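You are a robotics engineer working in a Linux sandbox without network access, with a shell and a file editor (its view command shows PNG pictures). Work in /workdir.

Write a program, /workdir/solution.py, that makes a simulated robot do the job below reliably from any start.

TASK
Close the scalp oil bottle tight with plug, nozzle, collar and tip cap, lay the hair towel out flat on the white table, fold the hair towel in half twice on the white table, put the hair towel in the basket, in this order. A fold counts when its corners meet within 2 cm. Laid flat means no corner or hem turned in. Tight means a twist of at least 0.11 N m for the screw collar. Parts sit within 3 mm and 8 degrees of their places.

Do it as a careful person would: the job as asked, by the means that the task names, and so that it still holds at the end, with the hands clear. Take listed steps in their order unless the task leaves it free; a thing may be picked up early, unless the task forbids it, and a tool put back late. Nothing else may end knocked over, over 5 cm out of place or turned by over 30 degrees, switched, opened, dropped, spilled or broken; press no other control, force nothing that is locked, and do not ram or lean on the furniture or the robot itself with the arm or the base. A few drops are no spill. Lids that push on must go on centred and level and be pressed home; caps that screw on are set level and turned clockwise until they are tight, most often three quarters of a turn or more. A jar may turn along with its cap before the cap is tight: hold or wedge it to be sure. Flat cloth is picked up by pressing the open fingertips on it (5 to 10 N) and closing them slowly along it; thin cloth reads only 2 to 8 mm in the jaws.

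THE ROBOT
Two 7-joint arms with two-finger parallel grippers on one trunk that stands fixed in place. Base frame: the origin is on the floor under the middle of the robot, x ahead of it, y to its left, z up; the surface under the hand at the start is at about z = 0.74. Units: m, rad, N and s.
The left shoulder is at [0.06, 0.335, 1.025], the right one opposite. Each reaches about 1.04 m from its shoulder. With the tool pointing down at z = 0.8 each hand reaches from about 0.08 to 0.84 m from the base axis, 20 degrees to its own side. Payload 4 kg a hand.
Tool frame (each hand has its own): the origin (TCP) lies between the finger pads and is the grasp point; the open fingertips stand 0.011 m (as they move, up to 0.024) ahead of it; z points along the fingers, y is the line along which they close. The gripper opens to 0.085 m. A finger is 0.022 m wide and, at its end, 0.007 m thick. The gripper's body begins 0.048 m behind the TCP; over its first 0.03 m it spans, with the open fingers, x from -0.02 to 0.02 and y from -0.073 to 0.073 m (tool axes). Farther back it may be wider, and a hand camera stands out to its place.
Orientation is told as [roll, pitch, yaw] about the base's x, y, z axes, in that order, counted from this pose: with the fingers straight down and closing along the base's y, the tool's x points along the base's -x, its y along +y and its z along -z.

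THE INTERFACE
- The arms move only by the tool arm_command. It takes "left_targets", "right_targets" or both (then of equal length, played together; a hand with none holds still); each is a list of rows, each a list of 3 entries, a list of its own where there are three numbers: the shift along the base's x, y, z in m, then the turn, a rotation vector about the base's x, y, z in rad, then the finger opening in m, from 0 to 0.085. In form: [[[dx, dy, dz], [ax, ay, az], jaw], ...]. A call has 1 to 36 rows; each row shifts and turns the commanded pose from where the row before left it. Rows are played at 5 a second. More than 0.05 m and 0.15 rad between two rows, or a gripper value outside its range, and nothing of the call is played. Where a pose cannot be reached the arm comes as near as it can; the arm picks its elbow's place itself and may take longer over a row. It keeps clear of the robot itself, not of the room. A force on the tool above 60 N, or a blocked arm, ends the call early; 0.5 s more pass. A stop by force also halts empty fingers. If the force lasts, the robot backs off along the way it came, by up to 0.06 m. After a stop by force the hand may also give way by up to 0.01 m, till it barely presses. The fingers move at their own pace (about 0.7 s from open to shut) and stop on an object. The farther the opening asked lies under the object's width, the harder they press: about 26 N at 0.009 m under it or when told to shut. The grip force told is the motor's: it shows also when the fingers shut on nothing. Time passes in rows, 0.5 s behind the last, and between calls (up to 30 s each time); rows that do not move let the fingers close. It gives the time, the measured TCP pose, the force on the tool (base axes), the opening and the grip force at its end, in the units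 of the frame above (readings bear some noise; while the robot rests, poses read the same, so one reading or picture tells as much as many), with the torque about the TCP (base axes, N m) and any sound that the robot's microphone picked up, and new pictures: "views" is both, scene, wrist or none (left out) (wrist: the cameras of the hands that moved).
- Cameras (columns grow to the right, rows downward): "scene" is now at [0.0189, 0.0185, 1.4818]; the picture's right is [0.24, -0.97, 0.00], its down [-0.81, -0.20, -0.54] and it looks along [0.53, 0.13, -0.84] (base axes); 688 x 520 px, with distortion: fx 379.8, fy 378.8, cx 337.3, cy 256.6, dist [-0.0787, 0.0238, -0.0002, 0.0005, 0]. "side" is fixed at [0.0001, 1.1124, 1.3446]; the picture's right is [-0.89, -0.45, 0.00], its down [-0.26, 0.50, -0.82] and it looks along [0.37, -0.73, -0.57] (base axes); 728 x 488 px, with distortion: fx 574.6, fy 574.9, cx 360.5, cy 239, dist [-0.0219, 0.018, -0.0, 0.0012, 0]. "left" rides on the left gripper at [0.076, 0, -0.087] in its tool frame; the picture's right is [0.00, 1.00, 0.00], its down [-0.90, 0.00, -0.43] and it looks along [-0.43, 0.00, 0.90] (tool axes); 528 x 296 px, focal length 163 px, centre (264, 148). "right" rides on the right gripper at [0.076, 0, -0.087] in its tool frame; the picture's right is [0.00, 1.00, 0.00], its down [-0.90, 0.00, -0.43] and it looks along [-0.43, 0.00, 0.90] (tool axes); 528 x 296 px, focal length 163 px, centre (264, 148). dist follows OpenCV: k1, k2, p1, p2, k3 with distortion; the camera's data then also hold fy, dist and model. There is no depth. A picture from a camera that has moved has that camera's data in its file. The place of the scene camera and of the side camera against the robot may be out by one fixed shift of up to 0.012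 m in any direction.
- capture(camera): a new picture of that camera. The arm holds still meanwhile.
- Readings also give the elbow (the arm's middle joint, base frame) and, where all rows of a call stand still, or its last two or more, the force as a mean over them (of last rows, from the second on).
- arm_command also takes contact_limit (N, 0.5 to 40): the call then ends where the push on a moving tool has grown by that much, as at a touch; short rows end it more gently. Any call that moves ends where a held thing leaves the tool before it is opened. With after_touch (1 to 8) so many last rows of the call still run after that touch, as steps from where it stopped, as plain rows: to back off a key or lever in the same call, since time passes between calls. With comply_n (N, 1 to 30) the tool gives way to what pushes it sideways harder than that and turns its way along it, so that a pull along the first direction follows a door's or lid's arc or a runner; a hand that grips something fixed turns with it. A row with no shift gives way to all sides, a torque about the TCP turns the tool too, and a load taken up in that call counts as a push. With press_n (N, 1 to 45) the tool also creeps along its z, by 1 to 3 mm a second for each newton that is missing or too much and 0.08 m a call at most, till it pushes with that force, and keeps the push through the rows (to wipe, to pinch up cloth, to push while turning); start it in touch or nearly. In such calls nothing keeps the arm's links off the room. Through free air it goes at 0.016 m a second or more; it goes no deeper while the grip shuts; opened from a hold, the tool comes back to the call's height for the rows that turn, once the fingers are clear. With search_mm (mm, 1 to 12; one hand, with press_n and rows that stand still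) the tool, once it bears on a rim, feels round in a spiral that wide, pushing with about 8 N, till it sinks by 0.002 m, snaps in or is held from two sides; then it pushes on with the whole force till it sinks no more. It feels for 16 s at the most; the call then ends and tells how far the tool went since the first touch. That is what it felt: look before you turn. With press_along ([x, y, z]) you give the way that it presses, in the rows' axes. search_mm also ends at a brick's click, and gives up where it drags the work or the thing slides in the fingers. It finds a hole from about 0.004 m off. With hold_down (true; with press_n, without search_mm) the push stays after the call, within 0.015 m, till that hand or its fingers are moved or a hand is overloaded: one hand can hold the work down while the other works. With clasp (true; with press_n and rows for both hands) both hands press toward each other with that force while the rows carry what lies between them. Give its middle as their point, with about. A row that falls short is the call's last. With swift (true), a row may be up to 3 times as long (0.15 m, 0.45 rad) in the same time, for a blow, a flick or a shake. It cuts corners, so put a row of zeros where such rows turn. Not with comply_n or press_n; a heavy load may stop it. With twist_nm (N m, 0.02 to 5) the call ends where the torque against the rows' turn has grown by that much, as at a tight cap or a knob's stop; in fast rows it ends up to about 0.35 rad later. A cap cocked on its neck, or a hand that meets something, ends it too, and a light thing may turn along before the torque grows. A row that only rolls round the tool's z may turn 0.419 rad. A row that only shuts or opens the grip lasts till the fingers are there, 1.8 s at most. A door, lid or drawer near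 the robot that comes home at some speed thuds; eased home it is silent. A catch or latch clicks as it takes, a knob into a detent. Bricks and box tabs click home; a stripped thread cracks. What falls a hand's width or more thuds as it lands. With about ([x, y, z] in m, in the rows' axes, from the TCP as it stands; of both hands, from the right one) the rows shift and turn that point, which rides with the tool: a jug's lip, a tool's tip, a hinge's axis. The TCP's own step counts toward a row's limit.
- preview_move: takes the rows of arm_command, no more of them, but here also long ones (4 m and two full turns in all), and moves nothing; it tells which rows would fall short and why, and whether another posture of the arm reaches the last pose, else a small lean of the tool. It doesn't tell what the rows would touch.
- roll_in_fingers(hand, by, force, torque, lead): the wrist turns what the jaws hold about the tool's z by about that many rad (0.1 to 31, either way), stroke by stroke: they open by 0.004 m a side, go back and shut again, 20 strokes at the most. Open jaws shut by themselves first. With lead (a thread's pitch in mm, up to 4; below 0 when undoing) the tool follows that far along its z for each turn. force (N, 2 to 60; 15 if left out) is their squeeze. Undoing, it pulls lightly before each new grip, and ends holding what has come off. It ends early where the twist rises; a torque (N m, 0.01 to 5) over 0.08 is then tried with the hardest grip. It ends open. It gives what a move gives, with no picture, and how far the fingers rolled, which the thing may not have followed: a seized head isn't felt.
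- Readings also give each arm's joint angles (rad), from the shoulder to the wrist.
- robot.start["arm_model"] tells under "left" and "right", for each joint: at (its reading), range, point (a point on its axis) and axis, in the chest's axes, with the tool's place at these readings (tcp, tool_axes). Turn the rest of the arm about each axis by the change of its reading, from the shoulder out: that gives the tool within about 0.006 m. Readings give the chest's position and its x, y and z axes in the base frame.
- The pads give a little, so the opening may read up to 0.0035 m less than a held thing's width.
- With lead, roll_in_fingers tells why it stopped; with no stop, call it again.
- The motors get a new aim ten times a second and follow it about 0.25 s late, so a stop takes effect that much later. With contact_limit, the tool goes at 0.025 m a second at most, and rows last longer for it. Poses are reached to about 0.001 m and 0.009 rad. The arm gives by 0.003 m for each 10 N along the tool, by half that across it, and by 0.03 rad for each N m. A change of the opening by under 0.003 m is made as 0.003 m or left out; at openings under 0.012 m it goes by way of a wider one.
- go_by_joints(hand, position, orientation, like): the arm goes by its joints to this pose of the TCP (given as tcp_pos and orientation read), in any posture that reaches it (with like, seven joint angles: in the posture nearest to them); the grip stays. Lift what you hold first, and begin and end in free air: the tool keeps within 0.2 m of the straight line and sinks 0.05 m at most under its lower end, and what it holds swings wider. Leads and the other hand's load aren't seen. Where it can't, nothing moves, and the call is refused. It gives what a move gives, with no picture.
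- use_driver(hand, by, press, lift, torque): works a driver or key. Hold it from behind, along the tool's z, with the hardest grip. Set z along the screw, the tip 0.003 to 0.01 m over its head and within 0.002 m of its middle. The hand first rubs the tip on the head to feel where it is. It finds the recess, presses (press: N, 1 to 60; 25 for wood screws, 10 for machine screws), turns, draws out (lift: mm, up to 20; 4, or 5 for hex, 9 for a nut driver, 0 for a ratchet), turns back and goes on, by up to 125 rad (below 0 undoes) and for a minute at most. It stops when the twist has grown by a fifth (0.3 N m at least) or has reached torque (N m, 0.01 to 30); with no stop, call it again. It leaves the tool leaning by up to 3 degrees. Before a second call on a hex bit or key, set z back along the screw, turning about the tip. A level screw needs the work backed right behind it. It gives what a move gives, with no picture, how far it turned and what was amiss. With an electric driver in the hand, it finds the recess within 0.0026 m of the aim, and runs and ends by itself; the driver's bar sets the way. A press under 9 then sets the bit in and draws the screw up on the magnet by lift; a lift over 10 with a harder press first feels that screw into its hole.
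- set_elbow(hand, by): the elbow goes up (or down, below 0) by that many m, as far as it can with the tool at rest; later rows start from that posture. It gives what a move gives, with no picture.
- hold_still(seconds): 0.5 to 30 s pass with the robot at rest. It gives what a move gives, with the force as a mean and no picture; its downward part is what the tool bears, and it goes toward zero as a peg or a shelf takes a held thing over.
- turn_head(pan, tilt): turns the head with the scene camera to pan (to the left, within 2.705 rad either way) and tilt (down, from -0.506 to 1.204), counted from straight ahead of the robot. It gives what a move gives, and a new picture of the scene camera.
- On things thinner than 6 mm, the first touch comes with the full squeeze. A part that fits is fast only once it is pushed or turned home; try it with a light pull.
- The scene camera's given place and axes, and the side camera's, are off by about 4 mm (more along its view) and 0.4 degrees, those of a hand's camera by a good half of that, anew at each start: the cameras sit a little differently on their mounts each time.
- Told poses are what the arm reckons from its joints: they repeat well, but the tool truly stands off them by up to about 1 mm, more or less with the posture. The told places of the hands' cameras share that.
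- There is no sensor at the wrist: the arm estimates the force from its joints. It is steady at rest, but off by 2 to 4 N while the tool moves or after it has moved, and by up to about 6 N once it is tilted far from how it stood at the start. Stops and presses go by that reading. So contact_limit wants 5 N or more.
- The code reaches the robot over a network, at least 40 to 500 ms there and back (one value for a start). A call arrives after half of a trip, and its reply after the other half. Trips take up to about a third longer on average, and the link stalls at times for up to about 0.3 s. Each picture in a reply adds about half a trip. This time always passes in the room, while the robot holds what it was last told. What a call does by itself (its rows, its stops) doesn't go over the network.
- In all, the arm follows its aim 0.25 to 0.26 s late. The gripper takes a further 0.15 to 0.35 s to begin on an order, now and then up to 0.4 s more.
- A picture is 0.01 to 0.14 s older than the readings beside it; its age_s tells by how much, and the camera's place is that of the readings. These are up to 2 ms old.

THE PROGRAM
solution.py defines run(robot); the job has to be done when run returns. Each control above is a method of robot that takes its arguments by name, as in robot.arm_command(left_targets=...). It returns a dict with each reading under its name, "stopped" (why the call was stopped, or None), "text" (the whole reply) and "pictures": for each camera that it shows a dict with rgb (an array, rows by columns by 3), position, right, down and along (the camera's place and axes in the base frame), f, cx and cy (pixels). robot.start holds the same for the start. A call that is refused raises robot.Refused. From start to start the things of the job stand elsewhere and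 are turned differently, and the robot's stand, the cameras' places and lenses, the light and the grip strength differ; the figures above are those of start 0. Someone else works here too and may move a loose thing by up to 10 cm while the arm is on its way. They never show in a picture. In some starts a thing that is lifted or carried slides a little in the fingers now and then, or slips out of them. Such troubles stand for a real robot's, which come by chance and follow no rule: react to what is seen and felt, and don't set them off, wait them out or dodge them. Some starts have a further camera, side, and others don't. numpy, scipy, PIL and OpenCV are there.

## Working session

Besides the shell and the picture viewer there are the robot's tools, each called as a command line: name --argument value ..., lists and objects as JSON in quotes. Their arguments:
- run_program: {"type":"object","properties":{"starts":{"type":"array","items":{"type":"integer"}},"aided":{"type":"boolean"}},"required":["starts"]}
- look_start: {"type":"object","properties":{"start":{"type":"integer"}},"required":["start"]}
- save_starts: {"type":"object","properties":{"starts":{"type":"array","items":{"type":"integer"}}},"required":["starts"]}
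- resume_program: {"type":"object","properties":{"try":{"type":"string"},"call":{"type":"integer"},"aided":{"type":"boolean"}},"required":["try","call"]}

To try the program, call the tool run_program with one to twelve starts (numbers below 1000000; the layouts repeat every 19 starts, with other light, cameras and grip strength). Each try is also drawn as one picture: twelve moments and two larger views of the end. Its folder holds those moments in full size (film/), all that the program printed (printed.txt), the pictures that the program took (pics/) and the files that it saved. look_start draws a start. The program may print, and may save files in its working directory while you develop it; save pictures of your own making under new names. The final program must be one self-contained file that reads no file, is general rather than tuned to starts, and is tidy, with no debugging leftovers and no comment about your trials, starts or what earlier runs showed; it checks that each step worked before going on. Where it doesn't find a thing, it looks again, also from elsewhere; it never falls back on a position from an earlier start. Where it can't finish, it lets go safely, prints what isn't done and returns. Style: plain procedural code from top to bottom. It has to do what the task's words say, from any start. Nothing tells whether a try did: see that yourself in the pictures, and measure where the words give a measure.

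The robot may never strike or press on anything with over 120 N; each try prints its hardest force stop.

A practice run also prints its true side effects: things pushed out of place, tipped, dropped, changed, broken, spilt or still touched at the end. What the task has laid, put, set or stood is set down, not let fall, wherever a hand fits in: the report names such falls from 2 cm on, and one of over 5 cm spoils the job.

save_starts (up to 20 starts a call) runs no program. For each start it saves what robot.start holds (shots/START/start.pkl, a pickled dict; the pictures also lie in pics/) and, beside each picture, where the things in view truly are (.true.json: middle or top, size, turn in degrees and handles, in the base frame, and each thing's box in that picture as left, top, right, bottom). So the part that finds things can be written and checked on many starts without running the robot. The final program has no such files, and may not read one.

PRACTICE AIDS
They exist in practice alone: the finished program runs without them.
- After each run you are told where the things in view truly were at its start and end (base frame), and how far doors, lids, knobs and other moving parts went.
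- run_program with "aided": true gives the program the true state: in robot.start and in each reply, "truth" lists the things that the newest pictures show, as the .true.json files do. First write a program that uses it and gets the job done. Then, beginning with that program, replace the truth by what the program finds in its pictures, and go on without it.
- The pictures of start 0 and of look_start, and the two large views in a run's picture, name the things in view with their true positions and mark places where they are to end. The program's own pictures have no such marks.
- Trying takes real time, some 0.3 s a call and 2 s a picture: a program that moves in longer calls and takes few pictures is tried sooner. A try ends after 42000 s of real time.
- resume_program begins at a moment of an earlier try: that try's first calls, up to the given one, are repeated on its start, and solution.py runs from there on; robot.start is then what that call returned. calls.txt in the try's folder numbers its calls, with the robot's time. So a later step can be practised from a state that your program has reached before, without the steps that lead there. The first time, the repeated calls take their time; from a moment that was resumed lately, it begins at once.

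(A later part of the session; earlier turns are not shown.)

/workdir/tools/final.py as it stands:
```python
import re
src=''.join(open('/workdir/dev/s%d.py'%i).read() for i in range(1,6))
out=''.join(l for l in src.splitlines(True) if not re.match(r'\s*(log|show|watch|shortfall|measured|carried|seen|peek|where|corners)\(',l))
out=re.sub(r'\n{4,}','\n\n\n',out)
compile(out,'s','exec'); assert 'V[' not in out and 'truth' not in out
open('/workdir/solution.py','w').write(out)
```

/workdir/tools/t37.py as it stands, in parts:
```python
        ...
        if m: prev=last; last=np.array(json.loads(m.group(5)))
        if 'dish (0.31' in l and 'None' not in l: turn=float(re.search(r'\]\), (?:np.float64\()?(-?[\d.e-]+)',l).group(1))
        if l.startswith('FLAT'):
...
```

```bash
cd /workdir; python3 tools/final.py; for d in runs/066_start*; do echo "== $d $(grep START $d/log.txt)"; grep -E "^(BRUSH|FIX)" $d/log.txt | sed -E 's/inside \[[^]]*\] //; s/\.0([],])/\1/g; s/ went.*//; s/BRUSH //; s/, /,/g' ; done | cut -c1-140; python3 tools/t43.py 066; python3 tools/t45.py 066 | head -13
```

```text
== runs/066_start161 START 2
h 0.017 shift [0,9] moved [[2,10,0],[2,10,0],[2,11,0],[2,10,0]] spread 15 F [0.3,1,0.9] [0.4,-0.5,0.3] tip 17.6
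h 0.017 shift [0,-9] moved [[-2,-9,0],[-3,-9,0],[-3,-10,0],[-2,-9,0]] spread 16 F [0.6,0.1,0.1] [0.5,1.3,-0.1] tip 17.5
h 0.017 shift [7,0] moved [[3,-1,0],[3,-1,0],[3,0,0],[3,0,0]] spread 15 F [1.1,-0.6,1.2] [-1,-0.4,-0.1] tip 16.8
h 0.013 shift [0,9] moved [[1,10,0],[2,10,0],[2,10,-1],[1,9,0]] spread 15 F [-1.8,0.3,2.9] [-0.8,-1.8,3.8] tip 14.3
h 0.013 shift [0,-9] moved [[-3,-9,0],[-3,-9,0],[-3,-10,0],[-3,-9,0]] spread 15 F [-0.8,0,3.9] [-0.2,1.7,3] tip 13.9
h 0.013 shift [7,0] moved [[3,0,0],[2,0,0],[2,1,0],[2,0,0]] spread 15 F [-0.4,1.2,2.3] [-2.7,0.5,3.5] tip 14.6
h 0.021 shift [0,9] moved [[0,5,0],[1,5,0],[1,5,0],[0,5,0]] spread 15 F [0.2,0.7,-0.3] [0.8,-0.8,-0.6] tip 20.8
h 0.021 shift [0,-9] moved [[-1,-2,0],[-1,-2,0],[-2,-2,0],[-1,-2,0]] spread 15 F [-0.3,0.3,0.2] [-0.5,0.3,-0.6] tip 21.1
h 0.021 shift [7,0] moved [[0,0,0],[0,0,0],[1,0,0],[0,0,0]] spread 15 F [-0.8,0.8,-1.1] [-1.3,0,-0.8] tip 21.3
FIX h 0.017 shift [0,5] moved [[1,6,0],[1,6,0],[1,6,0],[1,6,0]] spread 15 F [-0.8,0.6,1.6] [-0.2,-0.2,1] tip 17.3
FIX h 0.017 shift [0,5] moved [[0,6,0],[1,6,0],[0,5,0],[0,6,0]] spread 15 F [-0.1,0.5,0.6] [0.1,0,0.6] tip 17.5
== runs/066_start162 START 5
h 0.017 shift [0,9] moved [[1,11,0],[2,11,0],[1,11,0],[0,11,0]] spread 14 F [0.4,0.4,-1.3] [0.8,-0.5,-1.1] tip 17.6
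h 0.017 shift [0,-9] moved [[-2,-9,0],[-2,-9,0],[-1,-9,-1],[-1,-8,0]] spread 12 F [0,1,1.3] [-0.2,1.3,-1] tip 17.4
h 0.017 shift [7,0] moved [[3,1,0],[3,1,0],[3,1,0],[3,0,0]] spread 13 F [-0.6,1.4,2.8] [-0.7,0.9,0.9] tip 17.7
h 0.013 shift [0,9] moved [[1,8,0],[2,9,0],[1,9,0],[0,9,0]] spread 14 F [0.8,0.2,4.3] [0,-1.5,4.9] tip 14.2
h 0.013 shift [0,-9] moved [[-1,-7,0],[-2,-8,0],[-1,-8,0],[-1,-8,0]] spread 14 F [-1.5,0.6,5.5] [-1.1,2.2,4.6] tip 14.2
h 0.013 shift [7,0] moved [[2,-1,0],[1,-1,0],[1,0,0],[1,0,0]] spread 13 F [0.8,-0.3,3.9] [-3,0,5.9] tip 14.6
h 0.021 shift [0,9] moved [[1,8,0],[3,8,0],[2,8,0],[2,8,0]] spread 13 F [-1.3,-0.3,0.7] [-0.9,-3.3,-0.2] tip 21.1
h 0.021 shift [0,-9] moved [[-2,-7,0],[-3,-7,0],[-2,-7,1],[-2,-7,0]] spread 13 F [0.3,0.3,-1.2] [0.7,1.4,-1.6] tip 21.1
h 0.021 shift [7,0] moved [[1,2,0],[1,2,0],[1,1,0],[1,1,0]] spread 14 F [0.3,-1.5,0.9] [-0.8,-0.5,-0.7] tip 21.1
FIX h 0.017 shift [6,5] moved [[3,4,0],[3,4,0],[3,4,0],[3,3,0]] spread 15 F [-0.3,-0.4,2.3] [-0.7,-1.6,2.6] tip 17.1
FIX h 0.017 shift [6,6] moved [[3,5,0],[4,5,0],[4,6,0],[3,6,0]] spread 14 F [-2,0.8,1.6] [-3,-0.9,0.6] tip 17.2
== runs/066_start164 START 3
h 0.021 shift [0,9] moved [[2,9,0],[2,9,0],[3,9,0],[1,9,0]] spread 22 F [0.3,1.7,1.7] [-1.1,-1.4,0.4] tip 20.8
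h 0.021 shift [0,-9] moved [[-2,-8,0],[-3,-8,0],[-3,-8,0],[-2,-8,0]] spread 22 F [-0.8,1.1,-1.5] [-1.4,1.5,1.2] tip 20.7
h 0.021 shift [7,0] moved [[2,2,0],[2,2,0],[2,2,0],[2,1,0]] spread 23 F [0.1,-0.4,0.6] [0.4,0.3,-1.1] tip 21.0
h 0.017 shift [0,9] moved [[2,9,0],[3,9,0],[3,9,0],[1,9,0]] spread 24 F [-1.1,0.2,1.3] [-0.9,-0.8,1.7] tip 17.9
h 0.017 shift [0,-9] moved [[-2,-9,0],[-3,-9,0],[-3,-9,0],[-2,-9,0]] spread 23 F [-1.7,-0.7,2.6] [-0.2,0.5,1.8] tip 17.6
h 0.017 shift [7,0] moved [[1,1,0],[2,1,0],[2,1,0],[2,1,0]] spread 23 F [0.3,0,2] [0.1,0.2,-0.5] tip 17.1
h 0.013 shift [0,9] moved [[2,10,0],[2,10,0],[2,10,0],[0,10,0]] spread 24 F [-1.1,0.8,3.4] [0.1,-2,3.3] tip 14.3
h 0.013 shift [0,-9] moved [[-2,-9,0],[-2,-9,0],[-3,-9,0],[-2,-8,1]] spread 23 F [0.5,0.6,5] [2.1,2.4,6.1] tip 14.3
h 0.013 shift [7,0] moved [[2,0,0],[2,0,0],[3,0,0],[3,0,0]] spread 23 F [-3.2,0.9,3.4] [-3.5,-1.1,3.9] tip 14.1
FIX h 0.017 shift [3,15] moved [[5,16,0],[5,15,0],[5,15,0],[3,15,0]] spread 23 F [-1.7,-2.9,3] [-1.6,-2.6,2.8] tip 17.3
FIX h 0.017 shift [5,16] moved [[7,16,0],[8,16,0],[8,17,0],[6,17,0]] spread 23 F [0.3,-1,1.3] [0,-3,1.7] tip 17.3
== runs/066_start165 START 1
h 0.013 shift [0,9] moved [[0,11,0],[2,11,0],[1,11,0],[0,11,-1]] spread 13 F [-2,-0.2,5.7] [-1,-1.9,5.6] tip 14.1
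h 0.013 shift [0,-9] moved [[-2,-8,0],[-3,-8,0],[-2,-9,-1],[-2,-9,0]] spread 14 F [0.4,0.2,2.8] [0.1,1.7,3.3] tip 14.2
h 0.013 shift [7,0] moved [[2,0,0],[3,0,0],[2,0,0],[2,0,0]] spread 14 F [2.2,1.5,5.1] [-0.6,0,7] tip 14.4
h 0.021 shift [0,9] moved [[2,9,0],[2,9,-1],[2,10,0],[1,9,0]] spread 14 F [-0.2,-1.3,1.4] [-0.6,-1.5,-0.8] tip 21.4
h 0.021 shift [0,-9] moved [[-2,-4,0],[-2,-4,0],[-2,-4,0],[-2,-6,1]] spread 16 F [1.3,-0.7,0] [0.9,0,0.1] tip 21.1
h 0.021 shift [7,0] moved [[1,1,0],[1,1,0],[1,1,0],[2,1,1]] spread 16 F [-1,0,0.3] [0.3,0.6,0.4] tip 20.6
h 0.017 shift [0,9] moved [[3,10,0],[3,10,0],[3,10,0],[2,9,-1]] spread 17 F [-0.4,1.6,1.5] [-0.6,0.2,2.2] tip 17.5
h 0.017 shift [0,-9] moved [[-2,-9,0],[-2,-9,0],[-2,-9,0],[-2,-9,0]] spread 17 F [0.6,0.7,1.3] [-0.7,1.4,1.5] tip 17.3
h 0.017 shift [7,0] moved [[2,0,0],[2,0,0],[3,0,0],[2,0,0]] spread 17 F [0,-0.7,0.3] [-1,-0.6,0.9] tip 17.5
FIX h 0.017 shift [3,8] moved [[3,7,0],[4,7,0],[2,7,0],[3,8,0]] spread 16 F [-0.1,0.5,0.6] [0,-1.5,0.9] tip 17.9
FIX h 0.017 shift [3,7] moved [[3,7,0],[3,6,0],[4,7,0],[3,6,0]] spread 16 F [-0.2,0.8,3.2] [1.1,0.3,3.3] tip 17.1
== runs/066_start171 START 2
h 0.017 shift [0,9] moved [[1,9,0],[3,10,0],[2,10,0],[2,10,0]] spread 20 F [0.4,0.5,-0.5] [1.8,-1,0.9] tip 17.4
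h 0.017 shift [0,-9] moved [[-4,-9,0],[-5,-10,0],[-4,-10,0],[-4,-10,0]] spread 20 F [0.3,-2.3,0.8] [0.8,-0.5,0.5] tip 17.4
h 0.017 shift [7,0] moved [[3,1,0],[3,1,0],[3,1,0],[3,0,0]] spread 21 F [0.8,0.8,0] [-1.8,-0.6,-1.4] tip 17.2
h 0.013 shift [0,9] moved [[1,9,0],[3,10,0],[2,9,0],[1,10,0]] spread 21 F [-0.3,0,3.3] [-0.9,-3.1,4.4] tip 14.6
h 0.013 shift [0,-9] moved [[-3,-9,0],[-4,-10,0],[-3,-9,1],[-3,-10,0]] spread 21 F [1.5,-0.9,3.6] [-0.6,1.3,4.9] tip 14.0
h 0.013 shift [7,0] moved [[2,1,0],[2,0,1],[2,0,0],[2,1,0]] spread 20 F [0.8,-0.5,2.2] [-0.5,-0.4,3.4] tip 14.5
h 0.021 shift [0,9] moved [[2,9,0],[3,11,0],[3,10,-1],[2,10,0]] spread 21 F [-1.3,0,1.6] [-0.6,0,-0.1] tip 20.6
h 0.021 shift [0,-9] moved [[-3,-6,0],[-4,-7,-1],[-4,-6,0],[-3,-7,0]] spread 21 F [-0.2,-0.1,0] [1.6,0.8,1.4] tip 21.0
h 0.021 shift [7,0] moved [[0,0,0],[0,0,0],[0,0,0],[0,0,0]] spread 21 F [0.3,-0.9,-0.5] [-1.5,0.7,0.4] tip 22.1
FIX h 0.017 shift [4,9] moved [[6,10,0],[7,10,1],[6,10,0],[5,10,0]] spread 21 F [2.4,-0.7,1.8] [2.6,-1.5,2.6] tip 17.2
FIX h 0.017 shift [5,9] moved [[5,9,0],[6,10,0],[6,9,0],[6,10,0]] spread 21 F [0.3,0.7,1.2] [-1.8,-1.2,1.2] tip 17.7
== runs/066_start174 START 4
h 0.013 shift [0,9] moved [[0,12,0],[2,12,-1],[2,12,0],[0,11,0]] spread 17 F [-1.1,-0.4,2.3] [-0.7,-2.4,3.6] tip 14.1
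h 0.013 shift [0,-9] moved [[-1,-9,0],[-2,-9,1],[-2,-9,0],[-2,-8,0]] spread 16 F [-0.8,0.2,6] [-0.7,-0.2,5.9] tip 13.6
h 0.013 shift [-7,0] moved [[-9,1,0],[-9,1,0],[-9,1,0],[-9,0,0]] spread 17 F [-0.3,0.7,4] [1,-0.7,5.2] tip 14.7
h 0.021 shift [0,9] moved [[1,1,0],[1,1,0],[1,1,0],[0,1,0]] spread 16 F [0,-0.5,0.6] [0.2,-0.8,0] tip 21.1
h 0.021 shift [0,-9] moved [[0,-1,0],[0,-1,0],[-1,-1,0],[-2,-2,0]] spread 17 F [-1.2,0.8,-0.6] [-1.2,1.1,-0.1] tip 20.9
h 0.021 shift [-7,0] moved [[-1,0,0],[-1,0,0],[0,0,0],[-3,-1,0]] spread 18 F [0.6,-1.2,-1.3] [0.5,-0.7,-1.3] tip 20.9
h 0.017 shift [0,9] moved [[1,10,0],[2,10,0],[1,11,0],[1,10,0]] spread 18 F [0.3,0.1,-0.1] [0.5,-1.8,0.7] tip 17.6
h 0.017 shift [0,-9] moved [[-2,-9,0],[-3,-9,0],[-2,-10,1],[-3,-9,0]] spread 18 F [1,1.5,-0.6] [0.4,1.2,-0.2] tip 17.3
h 0.017 shift [7,0] moved [[2,0,0],[3,0,0],[3,0,-1],[3,0,0]] spread 18 F [-0.6,-1,2.1] [-2.2,-0.3,2.4] tip 17.5
FIX h 0.017 shift [-2,4] moved [[-1,5,0],[-1,5,0],[-2,5,0],[-1,5,0]] spread 18 F [0.1,0,1.7] [1.4,-0.9,1.3] tip 16.9
FIX h 0.017 shift [-2,4] moved [[-2,4,0],[-2,4,0],[-2,5,0],[-2,4,0]] spread 18 F [0.4,0.3,1.5] [0.4,-0.5,2] tip 17.4
== runs/066_start175 START 4
h 0.013 shift [0,9] moved [[1,10,0],[2,10,0],[2,11,0],[0,12,0]] spread 17 F [-0.9,-0.1,3.8] [-0.9,-2.7,4.9] tip 14.6
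h 0.013 shift [0,-9] moved [[-2,-10,0],[-4,-9,0],[-3,-10,0],[-3,-10,0]] spread 18 F [0.6,1.1,4.1] [0,2.1,5.1] tip 14.0
h 0.013 shift [7,0] moved [[3,0,0],[3,0,0],[2,0,0],[2,0,0]] spread 18 F [-0.1,0.5,2.9] [-1.1,-0.4,3.9] tip 14.3
h 0.021 shift [0,9] moved [[-1,3,0],[0,2,0],[0,3,0],[0,3,0]] spread 17 F [2.5,1,1] [1.7,1.8,0.9] tip 21.4
h 0.021 shift [0,-9] moved [[-2,-5,0],[-3,-5,0],[-3,-6,0],[-3,-6,0]] spread 18 F [1,0,-0.2] [0.7,0.9,-0.2] tip 21.3
h 0.021 shift [7,0] moved [[0,0,0],[1,0,0],[1,1,0],[1,1,0]] spread 17 F [-0.1,1.1,1.2] [-1.5,0.2,0.6] tip 21.4
h 0.017 shift [0,9] moved [[2,9,0],[3,9,0],[3,9,0],[2,8,0]] spread 18 F [0.5,0.9,2.2] [0.5,0.2,1.7] tip 17.6
h 0.017 shift [0,-9] moved [[-2,-9,0],[-3,-9,0],[-3,-10,0],[-2,-9,0]] spread 18 F [0.8,0.1,1] [1.7,-0.2,0.2] tip 17.6
h 0.017 shift [7,0] moved [[3,0,0],[3,0,0],[3,1,0],[3,0,0]] spread 18 F [0.1,-1.2,1.2] [-0.3,-0.6,0.5] tip 16.9
FIX h 0.017 shift [0,7] moved [[1,8,0],[2,8,0],[2,8,0],[1,8,-1]] spread 18 F [0.7,0.5,0.3] [0.4,-0.8,-0.7] tip 18.1
FIX h 0.017 shift [0,7] moved [[1,7,0],[1,7,0],[1,7,0],[0,8,0]] spread 17 F [-0.9,-0.7,2.5] [-0.8,-1.3,1.5] tip 17.0
== runs/066_start177 START 0
h 0.021 shift [0,9] moved [[0,2,0],[0,2,0],[0,2,0],[-2,3,0]] spread 18 F [-0.8,0.4,-0.1] [-0.8,-1.8,-0.8] tip 21.5
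h 0.021 shift [0,-9] moved [[0,-2,0],[-1,-2,0],[-1,-2,0],[-2,-3,-1]] spread 19 F [1.3,-0.7,1] [0.8,1.7,-0.8] tip 20.9
h 0.021 shift [-7,0] moved [[-1,0,0],[0,0,0],[0,0,0],[-3,-1,0]] spread 18 F [-0.6,-0.8,1.5] [0.2,0.3,-0.3] tip 21.0
h 0.017 shift [0,9] moved [[2,10,0],[3,10,0],[2,11,0],[1,11,0]] spread 17 F [1.2,0.5,1.8] [1.4,-1.9,0.9] tip 17.5
h 0.017 shift [0,-9] moved [[-3,-10,0],[-4,-10,0],[-3,-11,0],[-3,-10,0]] spread 17 F [-0.3,0.7,0.4] [0.5,1.4,0.6] tip 17.3
h 0.017 shift [7,0] moved [[2,-1,0],[2,0,0],[2,0,0],[3,0,0]] spread 17 F [1.4,0.2,0.4] [-0.3,-1.6,1.2] tip 18.5
h 0.013 shift [0,9] moved [[1,10,0],[2,10,0],[2,10,0],[0,10,0]] spread 17 F [-1.6,1.6,2.1] [0.1,-1.5,4.2] tip 14.1
h 0.013 shift [0,-9] moved [[-3,-9,0],[-4,-10,0],[-4,-10,0],[-4,-10,0]] spread 17 F [1.3,-0.6,3.8] [-0.5,1.7,5.9] tip 14.7
h 0.013 shift [7,0] moved [[2,-1,0],[2,0,0],[2,0,0],[2,-1,0]] spread 18 F [0.7,-0.1,5.7] [-2,0,4.7] tip 13.9
FIX h 0.017 shift [0,9] moved [[1,10,0],[2,10,0],[1,10,0],[1,11,0]] spread 17 F [0.5,-0.7,2.2] [1.4,0,1.3] tip 17.0
FIX h 0.017 shift [0,8] moved [[2,8,0],[2,8,0],[3,8,0],[1,7,0]] spread 18 F [2.5,0.8,2.3] [1.5,-1.2,1.3] tip 17.2
== runs/066_start178 START 3
h 0.021 shift [0,9] moved [[2,7,0],[2,6,0],[2,6,0],[0,8,0]] spread 13 F [-0.3,0.7,0.9] [-0.4,-0.5,-0.1] tip 21.3
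h 0.021 shift [0,-9] moved [[-1,-3,0],[-1,-2,0],[-2,-2,0],[-2,-5,0]] spread 16 F [1.2,1,-0.6] [0.5,2.1,-0.9] tip 21.1
h 0.021 shift [-7,0] moved [[-1,0,0],[-1,0,0],[-1,0,0],[-6,0,0]] spread 15 F [-1,0.9,-0.2] [-0.6,1.5,-0.5] tip 20.5
h 0.017 shift [0,9] moved [[-1,9,0],[0,9,0],[0,10,0],[-1,10,0]] spread 14 F [0.3,0,1.4] [0.3,-2.6,1.1] tip 18.0
h 0.017 shift [0,-9] moved [[-1,-8,0],[-2,-8,0],[-1,-9,0],[-1,-8,0]] spread 14 F [0.3,0.2,0.1] [0.4,-0.2,0.2] tip 17.4
h 0.017 shift [7,0] moved [[3,1,0],[3,1,0],[2,1,0],[3,0,0]] spread 15 F [-0.1,0.7,1.6] [-2.1,-0.3,0.9] tip 17.3
h 0.013 shift [0,9] moved [[-1,9,0],[0,9,0],[0,9,0],[-1,9,0]] spread 15 F [0.6,0.4,5.5] [-0.4,-2.1,6.2] tip 14.3
h 0.013 shift [0,-9] moved [[-1,-8,0],[-2,-8,0],[-2,-8,0],[-1,-8,0]] spread 15 F [-0.4,-0.7,5.2] [0.7,2.1,7.3] tip 13.8
h 0.013 shift [7,0] moved [[2,0,0],[3,0,0],[3,0,0],[2,1,0]] spread 14 F [-1.1,1.8,4.8] [-3.5,2,5.4] tip 14.4
FIX h 0.017 shift [2,7] moved [[3,7,0],[2,7,0],[2,8,0],[2,7,0]] spread 14 F [0.5,0.2,1.1] [-0.5,-1.2,1.4] tip 17.2
FIX h 0.017 shift [3,7] moved [[4,6,0],[4,6,0],[4,6,0],[4,6,0]] spread 14 F [-0.5,0.4,1.1] [-0.9,-0.8,1.2] tip 17.3
== runs/066_start185 START 4
h 0.013 shift [0,9] moved [[0,10,0],[2,10,0],[2,11,0],[-4,7,0]] spread 17 F [-0.1,1.2,2.5] [0.4,-1.5,3.9] tip 14.4
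h 0.013 shift [0,-9] moved [[-3,-9,0],[-3,-9,0],[-3,-10,1],[-3,-9,0]] spread 17 F [-0.5,0.5,4.3] [-0.9,1.8,5.8] tip 14.8
h 0.013 shift [-7,0] moved [[-6,0,0],[-7,0,0],[-6,0,0],[-7,0,0]] spread 17 F [0.2,1,4] [1.3,2,3.7] tip 14.4
h 0.021 shift [0,9] moved [[1,1,0],[1,1,0],[1,2,0],[0,1,-1]] spread 17 F [-1.7,2,-0.3] [-1.3,2.3,-1.3] tip 20.9
h 0.021 shift [0,-9] moved [[-1,-1,0],[0,-1,0],[-1,-1,0],[0,-1,0]] spread 17 F [0.7,0.6,1.4] [-0.5,0.3,1.5] tip 21.3
h 0.021 shift [-7,0] moved [[0,0,0],[-1,0,0],[0,0,0],[-3,0,0]] spread 17 F [-0.8,-0.7,-0.1] [-0.5,-0.8,-0.4] tip 21.3
h 0.017 shift [0,9] moved [[2,9,0],[3,9,0],[3,9,-1],[2,9,0]] spread 17 F [0.8,0.6,1.8] [0.9,0.9,1.4] tip 17.7
== runs/066_start192 START 3
h 0.021 shift [0,9] moved [[1,4,0],[2,4,-1],[2,5,-1],[2,6,0]] spread 20 F [0,-1.7,-0.7] [-0.2,-3.4,-2.7] tip 21.2
h 0.021 shift [0,-9] moved [[-3,-9,0],[-5,-9,1],[-4,-9,1],[-3,-9,0]] spread 19 F [1,-0.6,-1.6] [-0.3,0.2,-1.5] tip 20.5
h 0.021 shift [7,0] moved [[2,2,0],[2,2,0],[2,1,0],[1,2,0]] spread 19 F [0.5,-0.6,-0.2] [-1.7,0.6,-2] tip 21.6
h 0.017 shift [0,9] moved [[0,10,0],[2,9,0],[1,10,-1],[1,10,0]] spread 19 F [-0.4,-1,1.3] [-0.6,-4.5,-0.2] tip 17.6
h 0.017 shift [0,-9] moved [[-2,-10,0],[-4,-9,0],[-3,-10,1],[-3,-10,0]] spread 19 F [2,-0.6,2.4] [1.4,1.1,1.6] tip 17.7
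h 0.017 shift [7,0] moved [[3,1,0],[4,1,-1],[3,1,-1],[4,1,0]] spread 19 F [0,-1.6,3.6] [-0.4,0.4,1.7] tip 17.5
h 0.013 shift [0,9] moved [[1,9,0],[1,9,0],[1,9,0],[0,9,0]] spread 20 F [-1.9,-2.8,4.7] [-1.2,-4.7,3] tip 14.1
h 0.013 shift [0,-9] moved [[-2,-10,0],[-2,-10,0],[-2,-10,0],[-2,-9,0]] spread 19 F [0.1,1,4.7] [-0.9,2.5,3.4] tip 13.8
h 0.013 shift [7,0] moved [[3,0,0],[3,1,0],[3,1,0],[3,0,0]] spread 20 F [1.8,0.6,6.8] [-0.5,-0.2,3.6] tip 13.7
FIX h 0.017 shift [5,11] moved [[6,11,0],[7,11,0],[6,11,0],[6,11,0]] spread 20 F [-0.3,1.2,1.3] [-1.3,-0.3,1.7] tip 17.1
FIX h 0.017 shift [5,11] moved [[5,10,0],[5,10,0],[5,10,-1],[4,11,-1]] spread 20 F [-0.1,0.6,0.5] [-0.8,-1.5,0.2] tip 17.3
== runs/066_start195 START 3
h 0.021 shift [0,9] moved [[0,3,0],[1,4,0],[1,4,0],[1,6,0]] spread 9 F [-0.2,0.2,0.5] [-0.5,-0.6,0.2] tip 21.1
h 0.021 shift [0,-9] moved [[-2,-7,0],[-2,-8,0],[-2,-8,0],[-2,-8,0]] spread 9 F [0.7,0.8,0.3] [0.6,1.4,-0.4] tip 21.3
h 0.021 shift [-7,0] moved [[-2,-1,0],[-3,0,0],[-3,0,0],[-5,0,0]] spread 9 F [1.5,0.5,-0.5] [2,1.1,-0.8] tip 21.3
h 0.017 shift [0,9] moved [[0,10,0],[1,9,0],[1,9,-1],[0,9,0]] spread 9 F [-0.9,-0.7,2.2] [0.4,-0.9,2.4] tip 17.6
h 0.017 shift [0,-9] moved [[-2,-9,0],[-2,-9,0],[-2,-8,1],[-2,-9,0]] spread 9 F [-0.1,-0.2,0] [-0.5,-0.4,-0.9] tip 18.1
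h 0.017 shift [7,0] moved [[4,1,0],[3,1,0],[3,0,0],[4,1,0]] spread 9 F [-1.7,-1.5,1.6] [-0.8,-1.3,1.5] tip 17.2
h 0.013 shift [0,9] moved [[-1,9,0],[0,10,0],[0,10,-1],[0,10,0]] spread 9 F [-1.3,2.1,6.3] [0.1,-1.3,6.8] tip 14.0
h 0.013 shift [0,-9] moved [[-2,-9,0],[-2,-10,0],[-2,-9,0],[-2,-10,0]] spread 9 F [-0.6,0.9,3.2] [0.9,3.3,3.8] tip 14.3
h 0.013 shift [7,0] moved [[3,0,0],[3,1,0],[3,0,0],[3,1,0]] spread 9 F [-0.3,0.5,5.9] [-1.6,1.3,6.2] tip 14.3
066 161 SA z 32.0 w 16.0 14.1 side [12, 21, 17, 8] moved [47, 51, 48, 38] pz [6, 12, 20, 42] landz None | 15 -> 16
066 162 SA z 31.0 w 12.7 11.6 side [11, 18, 13, 4] moved [48, 52, 52, 48] pz [8, 14, 21, 26] landz None | 14 -> 20
066 164 SA z 110.0 w 66.4 [] side [54, 61, 58, 38] moved [0, 0, 0, 0] pz [3, 8, 14, 31] landz None | 23 -> 23
066 164 SA z 32.0 w 14.7 13.2 side [19, 26, 22, 3] moved [47, 47, 46, 37] pz [7, 13, 20, 49] landz None | 23 -> 21
066 165 SA z 110.0 w 66.3 [] side [41, 48, 44, 33] moved [0, 0, 0, 0] pz [3, 9, 18, 27] landz None | 16 -> 16
066 165 SA z 32.0 w 12.9 9.9 side [10, 17, 13, 2] moved [47, 48, 44, 40] pz [8, 24, 47, 49] landz None | 16 -> 20
066 171 SA z 110.0 w 65.9 [] side [36, 49, 44, 28] moved [0, 0, 0, 0] pz [3, 8, 18, 27] landz None | 21 -> 21
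066 171 SA z 34.0 w 10.4 9.7 side [7, 20, 15, -1] moved [49, 55, 44, 44] pz [10, 15, 52, 60] landz None | 21 -> 27
066 174 SA z 32.0 w 16.0 14.0 side [3, 17, 13, 1] moved [47, 49, 47, 43] pz [6, 9, 18, 54] landz None | 18 -> 18
066 175 SA z 33.0 w 11.7 10.8 side [8, 19, 17, 3] moved [51, 56, 55, 38] pz [10, 15, 20, 57] landz None | 17 -> 24
066 177 SA z 32.0 w 12.1 10.9 side [10, 18, 15, 2] moved [51, 55, 57, 42] pz [9, 15, 17, 55] landz None | 18 -> 16
066 178 SA z 31.0 w 15.9 14.1 side [15, 21, 20, 8] moved [48, 52, 51, 45] pz [6, 11, 19, 25] landz None | 14 -> 16
066 192 SA z 34.0 w 11.3 8.5 side [11, 19, 12, 0] moved [43, 40, 42, 43] pz [10, 11, 34, 53] landz None | 20 -> 36
066 195 SA z 32.0 w 10.8 9.7 side [4, 12, 11, 4] moved [50, 55, 42, 46] pz [7, 12, 51, 63] landz None | 9 -> 19
066 161 [[-3, 11], [-3, 7], [0, -4]] sp 15 w 6.7 6.3 short 30.2 held [[-15, -3, -23], [-25, 2, -5]] tcp-L1 [20, -26]
066 162 [[-4, 9], [-8, 4], [-6, -4]] sp 13 w 8.1 6.0 short 28.0 held [[-23, -2, -11], [-29, 3, -5]] tcp-L1 [21, -29]
066 164 [[1, 8], [-4, 5], [-2, -14]] sp 22 w 8.0 5.7 short 26.5 held [[-17, -2, -25], [-25, 3, -7]] tcp-L1 [25, -25]
066 165 [[-4, 10], [-4, 5], [-3, -3]] sp 13 w 7.3 5.6 short 26.5 held [[-13, -4, -24], [-25, 2, -7]] tcp-L1 [21, -20]
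066 171 [[-5, 13], [-3, 8], [-6, -7]] sp 20 w 6.8 4.7 short 26.5 held [[-19, 0, -17], [-25, 2, -7]] tcp-L1 [20, -19]
066 174 [[0, 15], [-2, 11], [7, 0]] sp 17 w 8.0 5.5 short 26.5 held [[-18, -1, -8], [-28, 2, -6]] tcp-L1 [25, -13]
066 175 [[-2, 12], [-4, 10], [1, -7]] sp 19 w 6.3 4.8 short 26.5 held [[-20, -1, -9], [-27, 2, -4]] tcp-L1 [22, -25]
066 177 [[-3, 9], [-7, 7], [7, -8]] sp 21 w 6.6 4.7 short 26.5 held [[-19, -1, -9], [-27, 2, -6]] tcp-L1 [23, -25]
066 178 [[-3, 8], [-3, 6], [5, -6]] sp 16 w 5.9 5.6 short 26.5 held [[-20, -1, -9], [-27, 2, -6]] tcp-L1 [26, -23]
066 185 [[-1, 13], [-6, 6], [6, -1]] sp 16 w 7.5 4.7 short 26.5 held [[-11, -2, -8], [-25, -2, -5]] tcp-L1 [19, -21]
066 192 [[2, 7], [-2, 1], [-6, -13]] sp 22 w 8.0 7.6 short 31.0 held [[-20, -6, -23], [-27, 1, -5]] tcp-L1 [24, -30]
066 195 [[-2, 8], [1, 5], [0, -3]] sp 11 w 8.9 6.5 short 31.0 held [[-18, -3, -23], [-25, 2, -7]] tcp-L1 [22, -36]
12 [-2.5  9.5 -3.5  6.   0.  -5.   5.6 26.5] [2.  2.4 2.3 2.6 4.8 4.1 0.8 1.8]
```

```bash
cd /workdir && python3 tools/t45.py 065 066 | tail -13 | sed 's/np.float64//g'; tail -30 runs/059_start123/solution.py | head -40; grep -A3 '^V = ' runs/059_start123/solution.py; diff <(sed -n '/^def pinch(/,/^def carry(/p' runs/059_start123/solution.py | head -90) <(sed -n '/^def pinch(/,/^def carry(/p' dev/s4.py) | head -60
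```

```text
27 [-2.  11.  -3.   7.   1.  -4.   5.5 26.5] [1.9 2.2 2.7 3.9 5.2 5.5 0.7 1.7]
-2 -4 [(-2, (18.5), 10), (0, (17.5), 9), (2, (17.0), 7), (3, (17.1), 6), (4, (17.3), 5), (6, (17.9), 5)]
-2 -2 [(-2, (18.5), 10), (0, (17.4), 9), (2, (16.7), 6), (3, (16.7), 5), (4, (16.9), 5), (6, (17.5), 5)]
-2 0 [(-2, (18.7), 10), (0, (17.4), 9), (2, (16.7), 5), (3, (16.5), 5), (4, (16.7), 5), (6, (17.3), 5)]
-2 2 [(-2, (19.1), 12), (0, (17.7), 10), (2, (16.8), 5), (3, (16.6), 5), (4, (16.6), 5), (6, (17.2), 5)]
0 -4 [(-2, (18.4), 10), (0, (17.2), 9), (2, (16.5), 5), (3, (16.4), 4), (4, (16.6), 2), (6, (17.3), 2)]
0 -2 [(-2, (18.4), 10), (0, (17.1), 9), (2, (16.3), 4), (3, (16.1), 2), (4, (16.2), 2), (6, (16.8), 2)]
0 0 [(-2, (18.7), 10), (0, (17.3), 9), (2, (16.2), 3), (3, (15.9), 2), (4, (15.9), 2), (6, (16.5), 2)]
0 2 [(-2, (19.1), 12), (0, (17.7), 10), (2, (16.5), 4), (3, (16.1), 2), (4, (15.9), 2), (6, (16.4), 2)]
2 -4 [(-2, (18.6), 9), (0, (17.3), 8), (2, (16.6), 4), (3, (16.5), 3), (4, (16.5), 1), (6, (17.0), 1)]
2 -2 [(-2, (18.6), 10), (0, (17.3), 8), (2, (16.4), 3), (3, (16.2), 1), (4, (16.2), 1), (6, (16.5), 1)]
2 0 [(-2, (18.8), 10), (0, (17.4), 8), (2, (16.5), 2), (3, (16.2), 1), (4, (16.0), 1), (6, (16.2), 1)]
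2 2 [(-2, (19.3), 12), (0, (17.8), 10), (2, (16.7), 3), (3, (16.4), 1), (4, (16.2), 1), (6, (16.2), 1)]
        corners("%s %s tcp %s w %s" % (tag, V["late"], (tcp("right") * 1000).round().tolist(), width("right")))


def pinch(robot, grips, yaws, layers):
    V["late"] = {1: None, 2: "F2", 4: "S%d" % round(100 * V["slant"])}[layers]
    out = _pinch(robot, grips, yaws, layers)
    glance(robot, "PINCHED")
    return out


def let_go(robot, hands, sweep=None):
    glance(robot, "LANDED")
    _let_go(robot, hands, sweep)
    glance(robot, "LEFT")


def corners_meet(robot, outline):
    log("MEET", _meet(robot, outline))
    return True


def do_job(robot):
    k = start_id(robot) % 3
    V.update(cap=3300, peek=False, pinch2=(BITES[k][0], 11, 0.034, 0.06), depth2=BITES[k][1])
    log("START", k)
    try:
        return _job(robot)
    except TimeoutError:
        log("CAP")
        return 0
V = {"peek": True, "miss": {}, "thumb": False, "beyond1": (0.037, 0.047), "land1": ((0.075, 0.135), (0.03, 0.09), (0, 0.062)), "sweep1": None,
     "pinch2": (0.06, 11, 0.034, 0.06), "depth2": 0.014, "off2": ((0.0057, 0.0064), (0.026, 0.031)), "land2": ((0.06, 0.1), (0.03, 0.07), (0.008, 0.052), (0, 0.043)),
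     "pinch4": (0.066, 15, 0.047, 0.24), "land4": ((0.155, 0.074), (0.165, 0.064)), "depth4": 0.018, "lead": 0.002, "wait": 9, "shift": 0.0115, "meet": 0.0185, "slant": 0.43, "bias": 0.002, "back2": 0.003}
LOG = open("log.txt", "w")
5c5
<     jaw, press, height, tilt, thinnest = {1: (0.058, 8, 0.031, 0, 0.0015), 2: (*V["pinch2"], 0.003), 4: (*V["pinch4"], 0.008)}[layers]
---
>     jaw, press, height, tilt, thinnest = PINCHES[layers]
26c26,27
<         steps = [(jaw, 0)] * (9 if layers == 4 else 6) + [(gaps[0], 0.0003)] + [(gap, 0.002) for gap in gaps[1:]] + [(0, 0.002)] * 2 + [(0, 0)] * 2
---
>         steps = [(jaw, 0)] * (9 if layers == 4 else 6) + [(gaps[0], 0.0003)]
>         steps += [(gap, 0.002) for gap in (*gaps[1:], 0, 0)] + [(0, 0)] * 2
48c49,50
<             poses = [here] + [pose_at(hand, here[:3] + [*(unit(sweep) * V["lead"] * i), tips_ahead(gap) - tips_ahead(0)], here[3]) for i, gap in enumerate(gaps)]
---
>             shifts = [[*(0.002 * i * sweep), tips_ahead(gap) - tips_ahead(0)] for i, gap in enumerate(gaps)]
>             poses = [here] + [pose_at(hand, here[:3] + shift, here[3]) for shift in shifts]
55,81d56
< def pinch(robot, grips, yaws, layers):
<     V["late"] = {1: None, 2: "F2", 4: "S%d" % round(100 * V["slant"])}[layers]
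<     out = _pinch(robot, grips, yaws, layers)
<     glance(robot, "PINCHED")
<     return out
< 
< 
< def let_go(robot, hands, sweep=None):
<     glance(robot, "LANDED")
<     _let_go(robot, hands, sweep)
<     glance(robot, "LEFT")
< 
< 
< def corners_meet(robot, outline):
<     log("MEET", _meet(robot, outline))
<     return True
< 
< 
< def do_job(robot):
<     k = start_id(robot) % 3
<     V.update(cap=3300, peek=False, pinch2=(BITES[k][0], 11, 0.034, 0.06), depth2=BITES[k][1])
<     log("START", k)
<     try:
<         return _job(robot)
<     except TimeoutError:
<         log("CAP")
<         return 0
```

```bash
cd /workdir && python3 tools/t45.py 065 066 > /tmp/f.txt; python3 - <<'E'
import re,numpy as np
R=[]
for l in open('/tmp/f.txt'):
    m=re.match(r'(\d+ \d+) (\[\[.*?\]\]) sp (\d+) w (\S+) (\S+) short (\S+) held (\[\[.*?\]\]) tcp-L1 (\[.*\])',l)
    if not m: continue
    rel=np.array(eval(m[2])); t=eval(m[8]); h=np.array(eval(m[7]))
    R.append((m[1],float(m[5]),float(m[4]),float(m[6]),(rel[1,1]+rel[2,1]-rel[0,1])/2,t[1]-rel[0,1]+float(m[6]),rel[1,1]-t[1],rel[2,1]-t[1],rel[1,1]-rel[2,1]+rel[0,1],h[0,2]))
R.sort(key=lambda r:r[1])
print('start w pw short | err  aimerr  L3flap L4flap total hz')
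for r in R: print(r[0],r[1],r[2],r[3],'| %5.1f %5.1f'%r[4:6],*r[6:])
A=np.array([r[1:] for r in R])
y=A[:,3]+A[:,2]
for cols in ([0],[1],[0,1]):
    X=np.c_[np.ones(len(A)),A[:,cols]]; b=np.linalg.lstsq(X,y,rcond=None)[0]; print(cols,b.round(2),(y-X@b).std().round(2))
print(y.mean(),y.std(),A[:,3].mean(),A[:,3].std(),'aim',A[:,4].mean(),A[:,4].std())
E
```

```text
start w pw short | err  aimerr  L3flap L4flap total hz
065 176 4.3 5.9 26.5 |   6.5  -4.5 39 23 29 -19
066 171 4.7 6.8 26.5 |  -6.0  -5.5 27 12 28 -17
066 177 4.7 6.6 26.5 |  -5.0  -7.5 32 17 24 -9
066 185 4.7 7.5 26.5 |  -4.0  -7.5 27 20 20 -8
065 158 4.8 7.2 26.5 |  -3.5  -3.5 27 17 19 -9
065 160 4.8 6.8 26.5 |  -5.5  -3.5 27 10 29 -19
066 175 4.8 6.3 26.5 |  -4.5 -10.5 35 18 29 -9
065 173 4.9 7.9 26.5 |  -6.5  -4.5 25 13 23 -8
065 150 5.1 6.7 26.5 |  -1.0  -4.5 30 20 20 -5
065 147 5.2 6.0 26.5 |  -2.0  -7.5 35 19 26 -9
065 149 5.2 7.2 26.5 |  -8.5  -5.5 26 11 25 -22
065 149 5.2 6.4 26.5 |  -5.5  -1.5 27 8 29 -19
065 160 5.2 6.8 26.5 |  -1.5  -4.5 30 16 27 -9
066 174 5.5 8.0 26.5 |  -2.0  -1.5 24 13 26 -8
065 152 5.6 7.0 26.5 |  -1.5  -4.5 26 18 23 -7
066 165 5.6 7.3 26.5 |  -4.0  -3.5 25 17 18 -24
066 178 5.6 5.9 26.5 |  -4.0  -4.5 29 17 20 -9
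066 164 5.7 8.0 26.5 |  -8.5  -6.5 30 11 27 -25
065 148 6.0 8.0 28.0 |  -4.5 -13.0 36 26 21 -24
065 156 6.0 8.1 28.0 |  -2.0  -3.0 26 17 24 -25
065 183 6.0 6.4 28.0 |   4.0  -4.0 35 27 18 -5
066 162 6.0 8.1 28.0 |  -4.5 -10.0 33 25 17 -11
066 161 6.3 6.7 30.2 |  -4.0  -6.8 33 22 22 -23
065 158 6.4 8.5 31.0 |   4.5  -9.0 39 37 15 -7
065 151 6.5 8.6 31.0 |  -9.0  -3.0 24 13 24 -23
066 195 6.5 8.9 31.0 |  -3.0 -13.0 41 33 16 -23
066 192 7.6 8.0 31.0 |  -9.5  -6.0 31 17 21 -23
[0] [18.2   1.05] 4.03
[1] [24.31 -0.04] 4.1
[0, 1] [21.3   1.66 -0.89] 3.98
24.00740740740741 4.099857804754256 -3.5185185185185186 3.7871162719230678 aim -5.881481481481482 3.0169934797848788
```

```bash
cd /workdir && for s in 192 175 162 161; do grep -E "PINCHED S|LEFT S|carried" runs/066_start$s/log.txt | tail -3 | cut -c1-200; ls runs/066_start$s/pics/*right.png | tail -4; done; cat tools/mont.py
```

```text
   PINCHED SA tcp [345.0, 316.0, 774.0] w 0.0113 343.3 [[347, 331, 774], [351, 339, 751], [352, 332, 750], [349, 332, 793]] 0.25 top 0.793
   carried 344.9 [[341, 321, 782], [340, 329, 759], [336, 324, 755], [349, 325, 796]] 0.25 top 0.799
   LEFT SA tcp [367.0, -107.0, 889.0] w 0.0483 362.4 [[352, -70, 758], [359, -68, 747], [373, -79, 747], [337, -81, 759]] 0.27 top 0.78
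runs/066_start192/pics/163_right.png
runs/066_start192/pics/164_right.png
runs/066_start192/pics/171_right.png
runs/066_start192/pics/172_right.png
   PINCHED SA tcp [396.0, 318.0, 773.0] w 0.0117 343.5 [[403, 337, 760], [406, 337, 755], [403, 329, 750], [390, 330, 797]] 0.24 top 0.797
   carried 344.8 [[387, 333, 768], [389, 334, 763], [383, 326, 756], [383, 324, 806]] 0.23 top 0.806
   LEFT SA tcp [424.0, -101.0, 889.0] w 0.0477 362.5 [[393, -61, 752], [396, -62, 747], [412, -71, 747], [390, -80, 759]] 0.27 top 0.775
runs/066_start175/pics/164_right.png
runs/066_start175/pics/165_right.png
runs/066_start175/pics/172_right.png
runs/066_start175/pics/173_right.png
   PINCHED SA tcp [406.0, 323.0, 771.0] w 0.0127 375.5 [[410, 339, 761], [414, 343, 754], [412, 336, 748], [406, 333, 766]] 0.24 top 0.788
   carried 377.0 [[394, 334, 770], [396, 338, 762], [391, 332, 755], [392, 328, 776]] 0.24 top 0.795
   LEFT SA tcp [421.0, -101.0, 889.0] w 0.048 395.2 [[394, -61, 753], [396, -60, 747], [409, -69, 747], [389, -73, 761]] 0.26 top 0.781
runs/066_start162/pics/164_right.png
runs/066_start162/pics/165_right.png
runs/066_start162/pics/172_right.png
runs/066_start162/pics/173_right.png
   PINCHED SA tcp [391.0, 221.0, 772.0] w 0.016 381.3 [[395, 239, 760], [399, 241, 752], [396, 231, 746], [387, 231, 782]] 0.24 top 0.787
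   carried 383.0 [[384, 237, 773], [386, 240, 765], [382, 230, 758], [381, 226, 796]] 0.24 top 0.796
   LEFT SA tcp [424.0, -202.0, 890.0] w 0.0468 401.9 [[396, -161, 757], [392, -161, 750], [383, -171, 747], [393, -173, 771]] 0.27 top 0.773
runs/066_start161/pics/166_right.png
runs/066_start161/pics/167_right.png
runs/066_start161/pics/174_right.png
runs/066_start161/pics/175_right.png
import cv2,sys,numpy as np,argparse
a=argparse.ArgumentParser(); a.add_argument('files',nargs='+'); a.add_argument('-c',type=int,default=3); a.add_argument('-s',type=float,default=1); a.add_argument('-x',default=None); a.add_argument('-o',default='v/a.png')
a=a.parse_args()
ims=[]
for f in a.files:
    im=cv2.imread(f)
    if a.x:
        l,t,r,b=map(int,a.x.split(',')); im=im[t:b,l:r]
    im=cv2.resize(im,None,fx=a.s,fy=a.s,interpolation=cv2.INTER_CUBIC if a.s>1 else cv2.INTER_AREA)
    p=f.split('/'); cv2.putText(im,(p[1] if len(p)>2 else '')+' '+p[-1][:-4],(3,12),0,0.42,(0,0,255),1)
    ims.append(im)
H=max(i.shape[0] for i in ims); W=max(i.shape[1] for i in ims)
ims=[cv2.copyMakeBorder(i,0,H-i.shape[0],0,W-i.shape[1],0) for i in ims]
c=min(a.c,len(ims))
while len(ims)%c: ims.append(ims[0]*0)
cv2.imwrite(a.o,np.vstack([np.hstack(ims[j:j+c]) for j in range(0,len(ims),c)]))
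```

```bash
cd /workdir && r=runs/066_start; python3 tools/mont.py ${r}192/pics/163_right.png ${r}192/pics/164_right.png ${r}192/pics/171_right.png ${r}175/pics/164_right.png ${r}175/pics/165_right.png ${r}175/pics/172_right.png ${r}162/pics/164_right.png ${r}162/pics/165_right.png ${r}162/pics/172_right.png ${r}161/pics/166_right.png ${r}161/pics/167_right.png ${r}161/pics/174_right.png -c 3 -s 2 -x 150,40,380,220
```

```text
(no output)
```

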